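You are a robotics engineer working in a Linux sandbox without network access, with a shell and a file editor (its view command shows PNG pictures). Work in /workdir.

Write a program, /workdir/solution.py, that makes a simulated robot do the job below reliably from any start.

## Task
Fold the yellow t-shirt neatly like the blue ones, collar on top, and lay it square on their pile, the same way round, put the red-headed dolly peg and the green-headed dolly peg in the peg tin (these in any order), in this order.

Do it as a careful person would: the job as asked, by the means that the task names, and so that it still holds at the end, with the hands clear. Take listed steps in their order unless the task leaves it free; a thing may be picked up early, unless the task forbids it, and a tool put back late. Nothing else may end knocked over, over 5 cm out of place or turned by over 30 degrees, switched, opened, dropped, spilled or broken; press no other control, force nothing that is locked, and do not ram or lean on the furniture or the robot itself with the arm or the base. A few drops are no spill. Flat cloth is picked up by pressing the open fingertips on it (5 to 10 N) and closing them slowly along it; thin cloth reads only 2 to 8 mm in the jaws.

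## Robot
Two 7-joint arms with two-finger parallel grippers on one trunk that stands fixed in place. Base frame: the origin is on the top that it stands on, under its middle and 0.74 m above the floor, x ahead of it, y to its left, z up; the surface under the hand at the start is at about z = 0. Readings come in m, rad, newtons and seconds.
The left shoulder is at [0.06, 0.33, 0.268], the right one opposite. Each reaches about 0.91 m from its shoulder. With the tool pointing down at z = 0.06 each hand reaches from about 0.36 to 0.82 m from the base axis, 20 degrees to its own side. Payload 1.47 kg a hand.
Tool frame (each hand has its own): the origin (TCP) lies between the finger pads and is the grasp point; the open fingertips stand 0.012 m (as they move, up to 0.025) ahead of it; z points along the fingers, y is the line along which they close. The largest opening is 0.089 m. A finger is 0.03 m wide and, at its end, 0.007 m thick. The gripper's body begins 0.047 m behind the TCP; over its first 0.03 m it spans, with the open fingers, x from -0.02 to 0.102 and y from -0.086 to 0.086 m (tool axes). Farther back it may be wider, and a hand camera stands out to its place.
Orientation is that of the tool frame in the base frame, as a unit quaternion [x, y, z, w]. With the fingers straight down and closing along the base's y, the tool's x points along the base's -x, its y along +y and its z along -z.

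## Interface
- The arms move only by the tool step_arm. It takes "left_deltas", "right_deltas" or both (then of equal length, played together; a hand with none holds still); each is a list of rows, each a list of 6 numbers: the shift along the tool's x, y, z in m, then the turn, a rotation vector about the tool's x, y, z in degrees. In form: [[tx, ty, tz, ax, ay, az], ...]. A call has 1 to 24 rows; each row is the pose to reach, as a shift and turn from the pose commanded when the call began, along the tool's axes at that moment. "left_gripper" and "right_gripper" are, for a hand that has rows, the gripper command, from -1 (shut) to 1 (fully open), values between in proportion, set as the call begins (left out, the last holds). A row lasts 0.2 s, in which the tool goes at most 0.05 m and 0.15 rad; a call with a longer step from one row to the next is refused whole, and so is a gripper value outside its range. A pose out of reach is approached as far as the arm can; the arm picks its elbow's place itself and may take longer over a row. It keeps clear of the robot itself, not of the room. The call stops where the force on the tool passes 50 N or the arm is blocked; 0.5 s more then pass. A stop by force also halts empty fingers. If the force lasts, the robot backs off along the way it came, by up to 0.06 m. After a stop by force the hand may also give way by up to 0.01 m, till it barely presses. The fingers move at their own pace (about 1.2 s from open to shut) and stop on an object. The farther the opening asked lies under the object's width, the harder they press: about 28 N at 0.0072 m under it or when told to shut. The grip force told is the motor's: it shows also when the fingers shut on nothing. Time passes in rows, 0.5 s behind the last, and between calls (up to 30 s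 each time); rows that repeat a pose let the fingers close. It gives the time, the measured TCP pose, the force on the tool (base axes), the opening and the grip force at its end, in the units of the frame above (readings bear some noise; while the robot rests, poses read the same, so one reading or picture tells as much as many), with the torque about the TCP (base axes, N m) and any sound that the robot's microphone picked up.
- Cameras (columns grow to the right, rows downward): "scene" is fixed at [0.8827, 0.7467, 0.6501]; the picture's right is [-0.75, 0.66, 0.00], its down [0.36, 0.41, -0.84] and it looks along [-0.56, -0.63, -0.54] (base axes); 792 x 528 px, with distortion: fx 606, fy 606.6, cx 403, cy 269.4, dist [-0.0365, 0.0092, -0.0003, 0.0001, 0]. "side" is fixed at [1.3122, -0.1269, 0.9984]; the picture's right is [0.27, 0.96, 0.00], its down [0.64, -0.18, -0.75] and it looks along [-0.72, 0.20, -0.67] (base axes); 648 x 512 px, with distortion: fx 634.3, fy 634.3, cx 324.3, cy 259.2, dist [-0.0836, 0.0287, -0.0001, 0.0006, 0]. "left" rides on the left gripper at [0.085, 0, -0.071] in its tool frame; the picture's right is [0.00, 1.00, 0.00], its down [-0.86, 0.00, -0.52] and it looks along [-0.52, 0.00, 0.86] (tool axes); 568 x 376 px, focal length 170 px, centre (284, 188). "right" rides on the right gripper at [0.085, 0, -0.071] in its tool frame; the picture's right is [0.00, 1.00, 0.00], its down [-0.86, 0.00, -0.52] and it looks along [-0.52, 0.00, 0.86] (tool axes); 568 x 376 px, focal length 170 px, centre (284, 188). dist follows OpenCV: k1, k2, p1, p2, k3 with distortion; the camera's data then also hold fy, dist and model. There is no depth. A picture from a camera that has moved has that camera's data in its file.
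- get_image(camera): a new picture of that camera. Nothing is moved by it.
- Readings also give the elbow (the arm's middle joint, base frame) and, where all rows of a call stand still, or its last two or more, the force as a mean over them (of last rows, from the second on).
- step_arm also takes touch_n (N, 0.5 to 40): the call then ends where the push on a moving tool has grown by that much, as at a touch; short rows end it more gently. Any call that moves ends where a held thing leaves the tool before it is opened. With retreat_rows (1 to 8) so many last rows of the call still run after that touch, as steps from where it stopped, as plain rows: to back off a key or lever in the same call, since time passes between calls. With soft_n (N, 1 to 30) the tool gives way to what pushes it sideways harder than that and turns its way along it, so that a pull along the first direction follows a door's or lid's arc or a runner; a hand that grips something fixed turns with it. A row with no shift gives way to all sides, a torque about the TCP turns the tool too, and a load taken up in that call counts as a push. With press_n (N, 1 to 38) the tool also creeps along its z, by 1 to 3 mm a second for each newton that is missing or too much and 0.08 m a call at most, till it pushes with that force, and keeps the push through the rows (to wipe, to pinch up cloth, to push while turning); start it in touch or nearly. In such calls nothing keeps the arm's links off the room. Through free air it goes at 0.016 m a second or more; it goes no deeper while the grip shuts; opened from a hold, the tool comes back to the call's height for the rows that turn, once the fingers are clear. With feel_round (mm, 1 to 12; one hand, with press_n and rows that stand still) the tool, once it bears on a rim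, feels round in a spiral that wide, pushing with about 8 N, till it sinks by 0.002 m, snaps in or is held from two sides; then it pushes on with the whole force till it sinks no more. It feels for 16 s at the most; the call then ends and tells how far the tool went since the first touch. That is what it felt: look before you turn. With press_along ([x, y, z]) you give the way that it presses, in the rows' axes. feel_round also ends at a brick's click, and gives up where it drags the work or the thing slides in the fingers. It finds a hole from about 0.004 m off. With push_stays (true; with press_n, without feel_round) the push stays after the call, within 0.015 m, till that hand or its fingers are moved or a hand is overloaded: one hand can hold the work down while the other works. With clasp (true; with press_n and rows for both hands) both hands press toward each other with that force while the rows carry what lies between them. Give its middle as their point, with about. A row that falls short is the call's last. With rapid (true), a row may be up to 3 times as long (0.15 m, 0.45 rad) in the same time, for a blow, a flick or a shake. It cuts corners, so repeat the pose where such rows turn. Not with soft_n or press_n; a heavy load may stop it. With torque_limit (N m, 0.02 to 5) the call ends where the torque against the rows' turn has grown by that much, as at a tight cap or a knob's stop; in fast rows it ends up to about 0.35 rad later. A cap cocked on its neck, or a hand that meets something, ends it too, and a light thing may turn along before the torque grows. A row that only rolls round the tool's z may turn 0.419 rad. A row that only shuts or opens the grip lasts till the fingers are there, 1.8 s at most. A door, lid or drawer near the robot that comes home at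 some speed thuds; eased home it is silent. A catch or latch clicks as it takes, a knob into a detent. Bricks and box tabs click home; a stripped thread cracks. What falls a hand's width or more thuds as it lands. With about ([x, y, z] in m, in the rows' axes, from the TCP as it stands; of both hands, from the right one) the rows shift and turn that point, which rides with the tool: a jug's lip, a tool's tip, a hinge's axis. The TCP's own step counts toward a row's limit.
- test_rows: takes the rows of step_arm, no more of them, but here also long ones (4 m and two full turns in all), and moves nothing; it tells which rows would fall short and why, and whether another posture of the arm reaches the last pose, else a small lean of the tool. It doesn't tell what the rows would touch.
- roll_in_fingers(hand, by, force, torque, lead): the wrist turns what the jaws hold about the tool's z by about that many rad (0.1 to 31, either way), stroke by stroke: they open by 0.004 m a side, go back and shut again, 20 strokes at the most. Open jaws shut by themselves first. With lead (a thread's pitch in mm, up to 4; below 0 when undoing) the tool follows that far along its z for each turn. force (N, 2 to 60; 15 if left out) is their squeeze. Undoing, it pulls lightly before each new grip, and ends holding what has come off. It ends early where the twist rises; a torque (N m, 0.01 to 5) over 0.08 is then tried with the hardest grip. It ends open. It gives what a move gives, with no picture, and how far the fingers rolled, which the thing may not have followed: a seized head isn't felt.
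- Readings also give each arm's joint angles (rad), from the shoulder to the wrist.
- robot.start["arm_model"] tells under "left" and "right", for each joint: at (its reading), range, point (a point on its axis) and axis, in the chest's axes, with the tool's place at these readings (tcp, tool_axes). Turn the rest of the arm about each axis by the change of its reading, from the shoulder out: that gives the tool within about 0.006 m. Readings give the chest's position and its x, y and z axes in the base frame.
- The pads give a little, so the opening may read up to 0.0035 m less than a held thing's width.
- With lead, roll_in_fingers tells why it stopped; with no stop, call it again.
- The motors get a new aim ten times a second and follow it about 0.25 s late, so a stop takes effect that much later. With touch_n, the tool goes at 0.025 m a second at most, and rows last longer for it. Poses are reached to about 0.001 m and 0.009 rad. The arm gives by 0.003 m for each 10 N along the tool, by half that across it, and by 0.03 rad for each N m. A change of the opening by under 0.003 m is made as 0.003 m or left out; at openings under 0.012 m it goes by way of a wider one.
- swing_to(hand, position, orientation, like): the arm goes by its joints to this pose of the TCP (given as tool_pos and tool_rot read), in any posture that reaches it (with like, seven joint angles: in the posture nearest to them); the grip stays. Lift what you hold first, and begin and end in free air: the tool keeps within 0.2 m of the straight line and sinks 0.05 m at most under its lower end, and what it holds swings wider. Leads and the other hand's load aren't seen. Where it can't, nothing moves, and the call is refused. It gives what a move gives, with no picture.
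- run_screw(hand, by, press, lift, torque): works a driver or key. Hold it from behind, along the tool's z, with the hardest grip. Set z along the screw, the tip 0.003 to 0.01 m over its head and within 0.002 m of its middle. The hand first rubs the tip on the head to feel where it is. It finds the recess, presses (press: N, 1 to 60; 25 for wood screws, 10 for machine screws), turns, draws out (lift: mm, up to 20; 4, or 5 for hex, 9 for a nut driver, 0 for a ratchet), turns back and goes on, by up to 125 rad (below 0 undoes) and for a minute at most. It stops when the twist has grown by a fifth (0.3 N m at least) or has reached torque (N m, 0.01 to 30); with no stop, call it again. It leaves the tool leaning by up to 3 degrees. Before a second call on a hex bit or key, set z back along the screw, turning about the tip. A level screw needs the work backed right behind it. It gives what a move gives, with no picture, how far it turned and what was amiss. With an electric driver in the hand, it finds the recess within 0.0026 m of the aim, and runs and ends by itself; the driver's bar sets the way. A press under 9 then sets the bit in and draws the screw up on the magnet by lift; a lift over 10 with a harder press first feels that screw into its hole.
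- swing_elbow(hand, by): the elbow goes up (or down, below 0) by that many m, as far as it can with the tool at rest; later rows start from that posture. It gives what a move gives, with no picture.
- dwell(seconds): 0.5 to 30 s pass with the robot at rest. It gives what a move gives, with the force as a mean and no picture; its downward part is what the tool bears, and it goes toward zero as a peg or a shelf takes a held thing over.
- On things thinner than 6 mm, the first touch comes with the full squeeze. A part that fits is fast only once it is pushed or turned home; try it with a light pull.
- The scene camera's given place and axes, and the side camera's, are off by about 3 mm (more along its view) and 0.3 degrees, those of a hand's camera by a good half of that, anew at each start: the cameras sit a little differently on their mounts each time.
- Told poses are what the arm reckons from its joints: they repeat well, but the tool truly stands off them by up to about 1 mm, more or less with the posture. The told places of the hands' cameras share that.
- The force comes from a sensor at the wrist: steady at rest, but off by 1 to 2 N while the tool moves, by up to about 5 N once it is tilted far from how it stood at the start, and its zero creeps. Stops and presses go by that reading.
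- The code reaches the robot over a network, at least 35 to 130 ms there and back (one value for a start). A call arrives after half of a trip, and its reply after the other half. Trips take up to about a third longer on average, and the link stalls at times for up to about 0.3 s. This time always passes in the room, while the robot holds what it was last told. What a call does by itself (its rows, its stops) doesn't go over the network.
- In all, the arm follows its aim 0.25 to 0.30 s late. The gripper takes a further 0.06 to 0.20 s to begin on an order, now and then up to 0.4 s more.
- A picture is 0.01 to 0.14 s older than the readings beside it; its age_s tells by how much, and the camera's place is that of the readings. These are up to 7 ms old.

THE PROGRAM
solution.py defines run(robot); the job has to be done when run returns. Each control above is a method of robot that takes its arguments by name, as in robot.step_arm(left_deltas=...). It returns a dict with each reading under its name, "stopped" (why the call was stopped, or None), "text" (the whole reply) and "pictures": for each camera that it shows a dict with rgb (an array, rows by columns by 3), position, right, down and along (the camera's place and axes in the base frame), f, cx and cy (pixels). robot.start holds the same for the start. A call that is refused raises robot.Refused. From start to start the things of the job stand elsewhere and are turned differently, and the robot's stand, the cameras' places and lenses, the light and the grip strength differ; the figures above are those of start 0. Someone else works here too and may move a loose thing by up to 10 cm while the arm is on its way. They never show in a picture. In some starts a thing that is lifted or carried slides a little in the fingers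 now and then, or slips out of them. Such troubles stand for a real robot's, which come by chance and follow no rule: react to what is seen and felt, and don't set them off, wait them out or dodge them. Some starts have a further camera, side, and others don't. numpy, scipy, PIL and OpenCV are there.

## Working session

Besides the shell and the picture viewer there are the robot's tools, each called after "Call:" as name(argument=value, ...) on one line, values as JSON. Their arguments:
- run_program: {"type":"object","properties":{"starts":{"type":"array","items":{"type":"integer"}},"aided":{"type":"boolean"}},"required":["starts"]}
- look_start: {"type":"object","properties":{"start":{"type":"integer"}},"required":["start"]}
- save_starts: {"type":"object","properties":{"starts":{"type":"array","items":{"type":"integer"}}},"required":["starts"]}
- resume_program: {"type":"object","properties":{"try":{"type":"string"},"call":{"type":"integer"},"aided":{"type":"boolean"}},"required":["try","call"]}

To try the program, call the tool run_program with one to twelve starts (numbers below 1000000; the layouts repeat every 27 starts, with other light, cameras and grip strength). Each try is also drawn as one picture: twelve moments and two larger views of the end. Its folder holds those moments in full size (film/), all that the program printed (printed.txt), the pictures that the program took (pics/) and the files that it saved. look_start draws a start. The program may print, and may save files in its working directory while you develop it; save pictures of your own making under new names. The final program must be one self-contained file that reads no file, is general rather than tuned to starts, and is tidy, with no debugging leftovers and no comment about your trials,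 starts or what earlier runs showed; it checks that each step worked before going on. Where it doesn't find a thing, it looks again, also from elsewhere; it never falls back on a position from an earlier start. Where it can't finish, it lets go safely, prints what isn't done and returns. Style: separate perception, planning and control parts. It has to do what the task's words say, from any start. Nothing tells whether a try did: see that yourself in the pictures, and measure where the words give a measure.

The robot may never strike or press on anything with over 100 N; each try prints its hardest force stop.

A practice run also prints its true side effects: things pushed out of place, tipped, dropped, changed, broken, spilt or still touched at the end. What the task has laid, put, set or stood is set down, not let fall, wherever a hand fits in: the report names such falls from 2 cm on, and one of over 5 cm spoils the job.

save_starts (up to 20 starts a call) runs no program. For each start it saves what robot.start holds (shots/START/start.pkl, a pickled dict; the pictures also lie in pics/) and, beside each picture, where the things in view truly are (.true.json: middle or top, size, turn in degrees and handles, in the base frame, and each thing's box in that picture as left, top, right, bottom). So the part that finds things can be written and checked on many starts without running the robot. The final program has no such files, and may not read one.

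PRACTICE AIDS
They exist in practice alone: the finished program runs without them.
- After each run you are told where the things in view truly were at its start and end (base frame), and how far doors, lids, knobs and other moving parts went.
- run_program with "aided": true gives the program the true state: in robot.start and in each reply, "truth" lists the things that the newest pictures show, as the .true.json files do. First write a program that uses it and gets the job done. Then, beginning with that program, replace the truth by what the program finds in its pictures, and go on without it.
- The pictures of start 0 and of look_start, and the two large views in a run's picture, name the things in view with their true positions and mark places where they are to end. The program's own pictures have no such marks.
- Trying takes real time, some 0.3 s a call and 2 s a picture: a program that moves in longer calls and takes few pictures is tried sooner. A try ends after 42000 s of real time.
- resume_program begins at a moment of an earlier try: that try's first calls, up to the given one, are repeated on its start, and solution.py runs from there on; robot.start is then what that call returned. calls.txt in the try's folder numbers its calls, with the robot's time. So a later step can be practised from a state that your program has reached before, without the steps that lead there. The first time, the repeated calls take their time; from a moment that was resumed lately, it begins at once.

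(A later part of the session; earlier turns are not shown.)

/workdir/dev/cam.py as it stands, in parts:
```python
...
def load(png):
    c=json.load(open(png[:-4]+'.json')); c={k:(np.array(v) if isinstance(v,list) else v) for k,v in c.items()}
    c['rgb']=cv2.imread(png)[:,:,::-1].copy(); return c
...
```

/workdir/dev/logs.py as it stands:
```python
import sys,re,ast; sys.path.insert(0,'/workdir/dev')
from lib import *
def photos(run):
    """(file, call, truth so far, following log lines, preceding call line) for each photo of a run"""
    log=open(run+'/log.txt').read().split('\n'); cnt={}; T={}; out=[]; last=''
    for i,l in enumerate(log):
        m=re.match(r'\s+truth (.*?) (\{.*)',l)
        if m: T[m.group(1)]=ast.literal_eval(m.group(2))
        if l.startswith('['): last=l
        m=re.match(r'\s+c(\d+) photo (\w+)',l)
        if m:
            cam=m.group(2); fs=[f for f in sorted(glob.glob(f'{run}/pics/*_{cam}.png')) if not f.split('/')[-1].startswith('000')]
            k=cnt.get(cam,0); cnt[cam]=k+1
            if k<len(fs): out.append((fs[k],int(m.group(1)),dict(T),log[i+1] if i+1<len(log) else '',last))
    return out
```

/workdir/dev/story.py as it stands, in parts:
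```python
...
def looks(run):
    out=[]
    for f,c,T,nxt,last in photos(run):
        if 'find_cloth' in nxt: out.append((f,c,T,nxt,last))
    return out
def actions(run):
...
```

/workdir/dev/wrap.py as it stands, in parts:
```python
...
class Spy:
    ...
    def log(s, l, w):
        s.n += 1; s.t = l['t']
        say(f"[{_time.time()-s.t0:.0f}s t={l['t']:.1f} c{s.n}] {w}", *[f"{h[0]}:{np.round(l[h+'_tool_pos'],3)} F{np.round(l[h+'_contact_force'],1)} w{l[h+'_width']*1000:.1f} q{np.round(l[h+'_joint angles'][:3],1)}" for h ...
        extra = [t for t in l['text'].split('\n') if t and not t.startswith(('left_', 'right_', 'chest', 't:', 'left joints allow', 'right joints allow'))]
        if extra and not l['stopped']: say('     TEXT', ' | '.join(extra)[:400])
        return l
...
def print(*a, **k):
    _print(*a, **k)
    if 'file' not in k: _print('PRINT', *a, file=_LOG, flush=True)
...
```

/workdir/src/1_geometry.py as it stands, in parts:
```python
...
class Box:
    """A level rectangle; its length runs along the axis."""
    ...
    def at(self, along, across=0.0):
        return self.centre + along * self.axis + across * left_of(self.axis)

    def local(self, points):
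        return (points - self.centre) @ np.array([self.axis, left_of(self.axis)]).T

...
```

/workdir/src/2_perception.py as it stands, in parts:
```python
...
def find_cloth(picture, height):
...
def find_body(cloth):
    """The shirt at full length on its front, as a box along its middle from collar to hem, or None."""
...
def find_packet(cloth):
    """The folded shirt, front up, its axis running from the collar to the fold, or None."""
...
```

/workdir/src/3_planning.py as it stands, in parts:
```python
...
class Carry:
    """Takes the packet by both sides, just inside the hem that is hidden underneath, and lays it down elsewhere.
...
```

View /workdir/runs/020_start103/film.png

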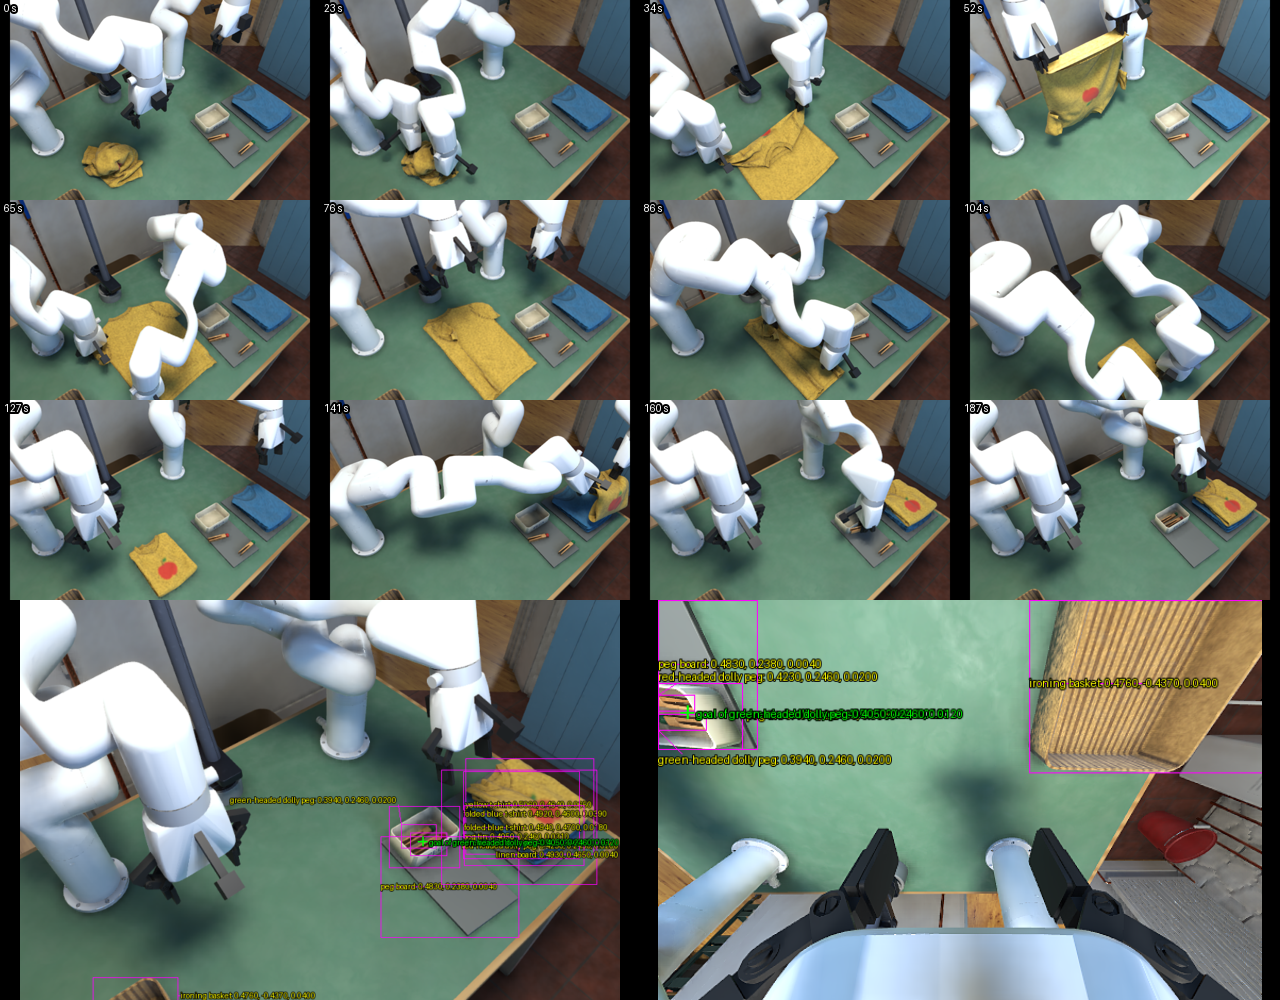

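```bash
cd /workdir && for n in 98 81; do grep -A28 "c65 photo" runs/020_start$n/log.txt | grep -v "blue\|peg" | cut -c1-420; ls runs/020_start$n/pics/*.png | tail -22 | xargs -n1 basename | tr '\n' ' '; echo; done
```

```text
   c65 photo right
       find_cloth  cloth area 0.037 hem (0.517 -0.099 a6 L0.000 W0.173) body None packet (0.420 -0.110 a7 L0.206 W0.182) cpu 0.07
[4139s t=132.5 c66] bring_to_pile/look_at_pile/search/look_from l:[0.473 0.409 0.274] F[-0.6  0.1 -0.2] w88.9 q[-1.  -0.6  0.6] r:[ 0.35  -0.2    0.271] F[ 0.1 -0.2 -0.4] w88.9 q[ 1.1 -0.7 -0.6] 
   c67 photo left
       find_pile  (0.515 0.410 a2 L0.227 W0.185) cpu 0.07
[4144s t=134.5 c68] bring_to_pile/look_from l:[0.35  0.301 0.27 ] F[-0.3  0.   0. ] w88.9 q[-0.8 -0.9  0.7] r:[ 0.35 -0.2   0.27] F[ 0.1 -0.2 -0.4] w88.9 q[ 1.1 -0.7 -0.6] 
[4190s t=137.8 c69] bring_to_pile/carry_to_pile/pinch_edges/press l:[ 0.345 -0.043  0.035] F[-0.5 -0.2  0.3] w44.6 q[-1.  -1.   1.8] r:[ 0.366 -0.195  0.034] F[-0.1 -0.2 -0.1] w45.4 q[ 1.7 -0.2 -1.4] 
[4236s t=139.1 c70] bring_to_pile/carry_to_pile/pinch_edges/press/stay l:[ 0.346 -0.044  0.03 ] F[-1.3  0.3  2.8] w44.6 q[-1.  -1.   1.8] r:[ 0.366 -0.195  0.029] F[-0.4  0.2  2.9] w45.7 q[ 1.9 -0.2 -1.6] 
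[4291s t=140.3 c71] bring_to_pile/carry_to_pile/pinch_edges/press/stay l:[ 0.346 -0.045  0.028] F[-1.3  0.2  4.7] w45.4 q[-1.  -1.   1.8] r:[ 0.367 -0.195  0.028] F[-1.   0.   5.1] w45.7 q[ 1.9 -0.2 -1.6] 
[4412s t=142.3 c72] bring_to_pile/carry_to_pile/pinch_edges l:[ 0.348 -0.057  0.032] F[-0.2 -1.1 10.3] w7.9 q[-1.  -1.   1.8] r:[ 0.368 -0.181  0.03 ] F[-2.3  3.4 16.7] w5.8 q[ 2.  -0.2 -1.6] 
[4519s t=144.5 c73] bring_to_pile/carry_to_pile/f/carry_cloth l:[ 0.416 -0.046  0.223] F[-0.7 -2.8 -0.8] w7.2 q[-1.1 -0.8  1.5] r:[ 0.43  -0.176  0.227] F[-0.3  2.7 -0.8] w5.0 q[ 1.4 -0.4 -0.9] 
     truth yellow t-shirt {'centre': [0.45, -0.09, 0.14], 'corners': [[0.379, -0.025, 0.023], [0.397, -0.187, 0.223], [0.47, -0.182, 0.163], [0.515, -0.005, 0.094]], 'own_corners': [[0.368, -0.063, 0.008], [0.401, -0.063, 0.16], [0.457, -0.022, 0.168], [0.441, -0.151, 0.104]], 'neck': [0.389, -0.116, 0.194], 'lies_open': 0.15, 'top_z': 0.233}
   c74 photo scene
[4721s t=149.0 c75] bring_to_pile/carry_to_pile/f/carry_cloth l:[0.564 0.475 0.228] F[-0.5 -2.9 -0.5] w7.2 q[-2.4 -0.6  1.8] r:[0.561 0.336 0.219] F[-0.2  2.3  0. ] w5.0 q[ 1.2  1.1 -0.7] 
     truth yellow t-shirt {'centre': [0.594, 0.421, 0.145], 'corners': [[0.493, 0.367, 0.058], [0.598, 0.321, 0.199], [0.668, 0.501, 0.117], [0.534, 0.479, 0.228]], 'own_corners': [[0.493, 0.367, 0.058], [0.547, 0.458, 0.164], [0.604, 0.495, 0.173], [0.584, 0.366, 0.108]], 'neck': [0.534, 0.409, 0.186], 'lies_open': 0.15, 'top_z': 0.237}
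   c76 photo scene
[4850s t=151.8 c77] bring_to_pile/carry_to_pile/f/carry_cloth l:[0.458 0.471 0.087] F[ 0.3 -2.6  1.7] w7.2 q[-2.2 -0.5  1.8] r:[0.461 0.337 0.085] F[-0.3  2.3  0. ] w5.0 q[ 1.2  1.2 -0.6] 
     truth yellow t-shirt {'centre': [0.534, 0.42, 0.07], 'corners': [[0.409, 0.457, 0.052], [0.428, 0.331, 0.075], [0.603, 0.322, 0.065], [0.62, 0.511, 0.073]], 'own_corners': [[0.491, 0.368, 0.051], [0.455, 0.429, 0.055], [0.526, 0.496, 0.07], [0.561, 0.36, 0.069]], 'neck': [0.428, 0.404, 0.051], 'lies_open': 0.23, 'top_z': 0.099}
   c78 photo scene
[4938s t=154.5 c79] bring_to_pile/carry_to_pile/release l:[0.458 0.471 0.177] F[-0.3 -0.3  0. ] w45.4 q[-1.9 -0.5  1.4] r:[0.458 0.331 0.175] F[-0.2  0.4 -0.2] w45.4 q[ 1.2  1.1 -0.6] 
[4945s t=156.8 c80] look_at_cloth/search/look_from l:[0.477 0.41  0.274] F[-0.4 -0.2  0. ] w88.9 q[-1.4 -0.8  0.9] r:[ 0.348 -0.199  0.269] F[ 0.4 -0.9 -0.3] w88.9 q[ 1.4 -0.8 -0.7] 
     truth yellow t-shirt {'centre': [0.535, 0.42, 0.069], 'corners': [[0.419, 0.47, 0.078], [0.428, 0.322, 0.062], [0.607, 0.322, 0.064], [0.621, 0.512, 0.064]], 'own_corners': [[0.492, 0.368, 0.051], [0.458, 0.429, 0.055], [0.526, 0.496, 0.069], [0.562, 0.36, 0.07]], 'neck': [0.427, 0.402, 0.051], 'lies_open': 0.25, 'top_z': 0.099}
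   c81 photo left
       find_cloth  cloth area 0.035 hem (0.606 0.416 a-4 L0.000 W0.185) body None packet (0.519 0.412 a4 L0.195 W0.187) cpu 0.06
   c83 photo left
       find_tin  (0.447 0.193 a86 L0.125 W0.085) cpu 0.36
       heads_in_tin  {} cpu 0.01
   c84 photo left
038_right.png 045_scene.png 048_right.png 055_scene.png 059_right.png 065_scene.png 068_right.png 079_right.png 081_left.png 089_scene.png 091_scene.png 093_scene.png 096_left.png 098_left.png 099_left.png 102_left.png 108_left.png 113_left.png 114_left.png 116_left.png 123_left.png 128_left.png 
   c65 photo right
       find_cloth  cloth area 0.040 hem (0.522 0.032 a5 L0.000 W0.174) body None packet (0.417 0.016 a7 L0.219 W0.185) cpu 0.08
[4007s t=123.5 c66] bring_to_pile/look_at_pile/search/look_from l:[0.478 0.513 0.274] F[ 0.3  0.  -0.1] w88.7 q[-0.4 -0.3 -0.1] r:[ 0.35  -0.2    0.272] F[-0.5  0.  -0.1] w88.7 q[ 1.1 -0.7 -0.6] 
   c67 photo left
       find_pile  (0.520 0.511 a2 L0.228 W0.187) cpu 0.06
[4011s t=124.8 c68] bring_to_pile/look_from l:[0.35  0.3   0.268] F[ 0.2  0.3 -0.5] w88.3 q[-0.3 -0.7  0.3] r:[ 0.349 -0.199  0.272] F[-0.6  0.3  0. ] w88.7 q[ 1.1 -0.7 -0.6] 
[4034s t=127.1 c69] bring_to_pile/carry_to_pile/pinch_edges/press l:[0.355 0.085 0.037] F[0.  0.3 0. ] w44.8 q[-0.2  0.1  0.9] r:[ 0.377 -0.071  0.034] F[-0.5  0.   0.6] w44.8 q[ 1.4  0.2 -0.7] 
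[4079s t=128.3 c70] bring_to_pile/carry_to_pile/pinch_edges/press/stay l:[0.356 0.085 0.03 ] F[-0.1  0.2  1.4] w44.8 q[-0.2  0.2  0.8] r:[ 0.377 -0.07   0.031] F[-0.3  0.1  1.6] w45.2 q[ 1.4  0.2 -0.7] 
[4126s t=129.5 c71] bring_to_pile/carry_to_pile/pinch_edges/press/stay l:[0.356 0.084 0.028] F[-0.7  0.4  4.6] w45.2 q[-0.2  0.2  0.8] r:[ 0.377 -0.07   0.028] F[-0.9 -0.4  4.1] w45.2 q[ 1.4  0.2 -0.7] 
[4227s t=131.6 c72] bring_to_pile/carry_to_pile/pinch_edges l:[0.359 0.072 0.031] F[ 0.1  1.1 10. ] w7.2 q[-0.2  0.2  0.8] r:[ 0.376 -0.056  0.032] F[-1.2  0.7 10.5] w6.8 q[ 1.4  0.3 -0.7] 
[4334s t=133.7 c73] bring_to_pile/carry_to_pile/f/carry_cloth l:[0.425 0.086 0.225] F[ 0.3 -2.3 -0.8] w6.8 q[-0.3 -0.2  0.8] r:[ 0.442 -0.051  0.224] F[-0.5  2.  -0.7] w6.5 q[ 1.4 -0.  -0.8] 
     truth yellow t-shirt {'centre': [0.47, 0.021, 0.169], 'corners': [[0.383, 0.089, 0.222], [0.393, -0.064, 0.212], [0.531, -0.056, 0.117], [0.515, 0.117, 0.109]], 'own_corners': [[0.408, 0.014, 0.19], [0.406, 0.054, 0.19], [0.479, 0.077, 0.185], [0.483, -0.002, 0.171]], 'neck': [0.381, 0.006, 0.188], 'lies_open': 0.17, 'top_z': 0.232}
   c74 photo scene
[4561s t=138.6 c75] bring_to_pile/carry_to_pile/f/carry_cloth l:[0.552 0.577 0.225] F[ 0.4 -2.5 -0.3] w6.8 q[-0.7  0.3  0.2] r:[0.543 0.427 0.208] F[0.2 2.5 0.8] w6.5 q[ 1.2  1.3 -0.4] 
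     truth yellow t-shirt {'centre': [0.586, 0.507, 0.172], 'corners': [[0.503, 0.44, 0.182], [0.631, 0.42, 0.122], [0.644, 0.592, 0.11], [0.508, 0.585, 0.222]], 'own_corners': [[0.528, 0.509, 0.188], [0.528, 0.549, 0.189], [0.603, 0.563, 0.186], [0.598, 0.483, 0.178]], 'neck': [0.507, 0.509, 0.169], 'lies_open': 0.16, 'top_z': 0.232}
   c76 photo scene
[4694s t=141.2 c77] bring_to_pile/carry_to_pile/f/carry_cloth l:[0.454 0.576 0.087] F[ 0.7 -1.7  0.7] w6.8 q[-0.8  0.2  0.2] r:[0.453 0.428 0.083] F[-0.3  1.8  1.3] w6.5 q[ 1.3  1.3 -0.5] 
     truth yellow t-shirt {'centre': [0.516, 0.506, 0.065], 'corners': [[0.41, 0.583, 0.084], [0.408, 0.426, 0.06], [0.609, 0.422, 0.071], [0.608, 0.598, 0.074]], 'own_corners': [[0.437, 0.506, 0.061], [0.433, 0.545, 0.058], [0.51, 0.561, 0.065], [0.532, 0.484, 0.063]], 'neck': [0.403, 0.502, 0.05], 'lies_open': 0.25, 'top_z': 0.095}
   c78 photo scene
[4791s t=143.9 c79] bring_to_pile/carry_to_pile/release l:[0.453 0.575 0.178] F[ 0.2  0.1 -0.3] w44.8 q[-0.8  0.1  0.2] r:[0.453 0.428 0.173] F[0.  0.3 1. ] w45.2 q[ 1.3  1.2 -0.5] 
[4801s t=146.5 c80] look_at_cloth/search/look_from l:[0.48  0.511 0.273] F[-0.2  0.1 -0.2] w88.7 q[-0.8 -0.3  0.3] r:[ 0.347 -0.199  0.27 ] F[-0.2 -0.1  0.1] w88.7 q[ 1.4 -0.8 -0.7] 
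     truth yellow t-shirt {'centre': [0.516, 0.505, 0.065], 'corners': [[0.407, 0.59, 0.07], [0.406, 0.418, 0.05], [0.612, 0.421, 0.066], [0.61, 0.598, 0.073]], 'own_corners': [[0.436, 0.504, 0.061], [0.433, 0.544, 0.06], [0.511, 0.562, 0.066], [0.533, 0.484, 0.064]], 'neck': [0.401, 0.499, 0.047], 'lies_open': 0.27, 'top_z': 0.092}
   c81 photo left
       find_cloth  cloth area 0.038 hem (0.611 0.509 a-1 L0.000 W0.174) body None packet (0.510 0.505 a0 L0.208 W0.184) cpu 0.07
   c83 photo left
       find_tin  (0.444 0.304 a90 L0.125 W0.085) cpu 0.35
       heads_in_tin  {} cpu 0.01
   c84 photo left
038_right.png 045_scene.png 049_right.png 055_scene.png 058_right.png 065_scene.png 069_right.png 079_right.png 081_left.png 089_scene.png 091_scene.png 093_scene.png 096_left.png 098_left.png 099_left.png 102_left.png 109_left.png 113_left.png 114_left.png 117_left.png 124_left.png 128_left.png 
```

```bash
cd /workdir && cat > dev/hemgrip.py <<'EOF'
import sys; sys.path.insert(0,'/workdir/dev')
from story import *
runs=sorted(glob.glob(f'/workdir/runs/{sys.argv[1]}_*'),key=lambda r:int(r.split('start')[1]))
for run in runs:
    A=actions(run); n=run.split('start')[1]; L=looks(run); P=photos(run)
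    cs=[c for a,c,_ in A if a=='bring_to_pile']
    if not cs: continue
    f,c,T,*_=[x for x in L if x[1]<cs[-1]][-1]; cl=find_cloth(load(f),0.01); p=find_packet(cl); C=Carry(cl,p)
    F=Box(p.at(p.length/2),-p.axis,0,0); t=T['yellow t-shirt']
    line=[l for l in open(run+'/log.txt') if 'pinch_edges l:' in l][-1]
    g=np.array([np.array(s.split(),float) for s in re.findall(r'[lr]:\[([^\]]*)\]',line)])[:,:2]
    up=[q for q in P if q[1]>cs[-1] and q[0].endswith('scene.png')]
    hs=[x for x in L if x[1]<[c for a,c,_ in A if a=='fold_in_half'][0]][-1]; b=find_body(find_cloth(load(hs[0]),0.005))
    print(n,f'body {b.length:.3f} L {p.length:.3f} W {p.width:.3f} top {C.top:.3f} hang {C.hang:.3f} grips',F.local(g).round(3).tolist(),'hem',F.local(np.array(t['own_corners'])[:2,:2]).round(3).tolist(),'neck %.3f'%F.local(np.array(t['neck'][:2]))[0],'lifted z',[q[2] for q in up[0][2]['yellow t-shirt']['own_corners'][:2]] if up else '',re.findall(r' w([\d.]+)',line))
EOF
python3 dev/hemgrip.py 020
```

```text
81 body 0.429 L 0.219 W 0.185 top 0.225 hang 0.161 grips [[0.16, -0.063], [0.16, 0.066]] hem [[0.181, -0.001], [0.182, -0.034]] neck 0.213 lifted z [0.19, 0.19] ['7.2', '6.8']
86 body 0.418 L 0.209 W 0.184 top 0.224 hang 0.162 grips [[0.158, -0.062], [0.158, 0.064]] hem [[0.181, 0.031], [0.183, -0.049]] neck 0.211 lifted z [0.19, 0.187] ['10.4', '7.2']
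90 body 0.421 L 0.218 W 0.167 top 0.229 hang 0.157 grips [[0.155, -0.053], [0.155, 0.056]] hem [[0.186, 0.012], [0.178, -0.023]] neck 0.216 lifted z [0.186, 0.183] ['7.6', '7.1']
92 body 0.420 L 0.219 W 0.186 top 0.241 hang 0.145 grips [[0.146, -0.06], [0.144, 0.071]] hem [[0.171, 0.042], [0.164, -0.081]] neck 0.229 lifted z [0.179, 0.217] ['7.7', '8.4']
96 body 0.422 L 0.209 W 0.185 top 0.220 hang 0.166 grips [[0.166, -0.063], [0.164, 0.065]] hem [[0.181, 0.032], [0.177, -0.007]] neck 0.209 lifted z [0.188, 0.193] ['6.0', '7.1']
98 body 0.425 L 0.206 W 0.182 top 0.218 hang 0.168 grips [[0.168, -0.062], [0.164, 0.063]] hem [[0.185, -0.001], [0.178, -0.023]] neck 0.202 lifted z [0.008, 0.16] ['7.9', '5.8']
99 body 0.430 L 0.224 W 0.174 top 0.232 hang 0.154 grips [[0.153, -0.06], [0.151, 0.061]] hem [[0.175, 0.012], [0.18, -0.037]] neck 0.220 lifted z [0.187, 0.191] ['6.7', '7.8']
101 body 0.423 L 0.215 W 0.178 top 0.223 hang 0.163 grips [[0.164, -0.057], [0.16, 0.06]] hem [[0.185, 0.03], [0.174, -0.015]] neck 0.207 lifted z [0.188, 0.185] ['7.6', '6.5']
103 body 0.420 L 0.207 W 0.175 top 0.216 hang 0.170 grips [[0.17, -0.059], [0.166, 0.058]] hem [[0.196, 0.021], [0.185, -0.025]] neck 0.205 lifted z [0.191, 0.194] ['8.3', '7.3']
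105 body 0.427 L 0.214 W 0.193 top 0.226 hang 0.160 grips [[0.158, -0.066], [0.157, 0.068]] hem [[0.172, 0.023], [0.184, -0.032]] neck 0.214 lifted z [0.195, 0.194] ['6.4', '8.4']
106 body 0.422 L 0.217 W 0.190 top 0.226 hang 0.160 grips [[0.159, -0.069], [0.159, 0.067]] hem [[0.178, 0.019], [0.173, -0.03]] neck 0.214 lifted z [0.186, 0.187] ['7.7', '8.0']
```

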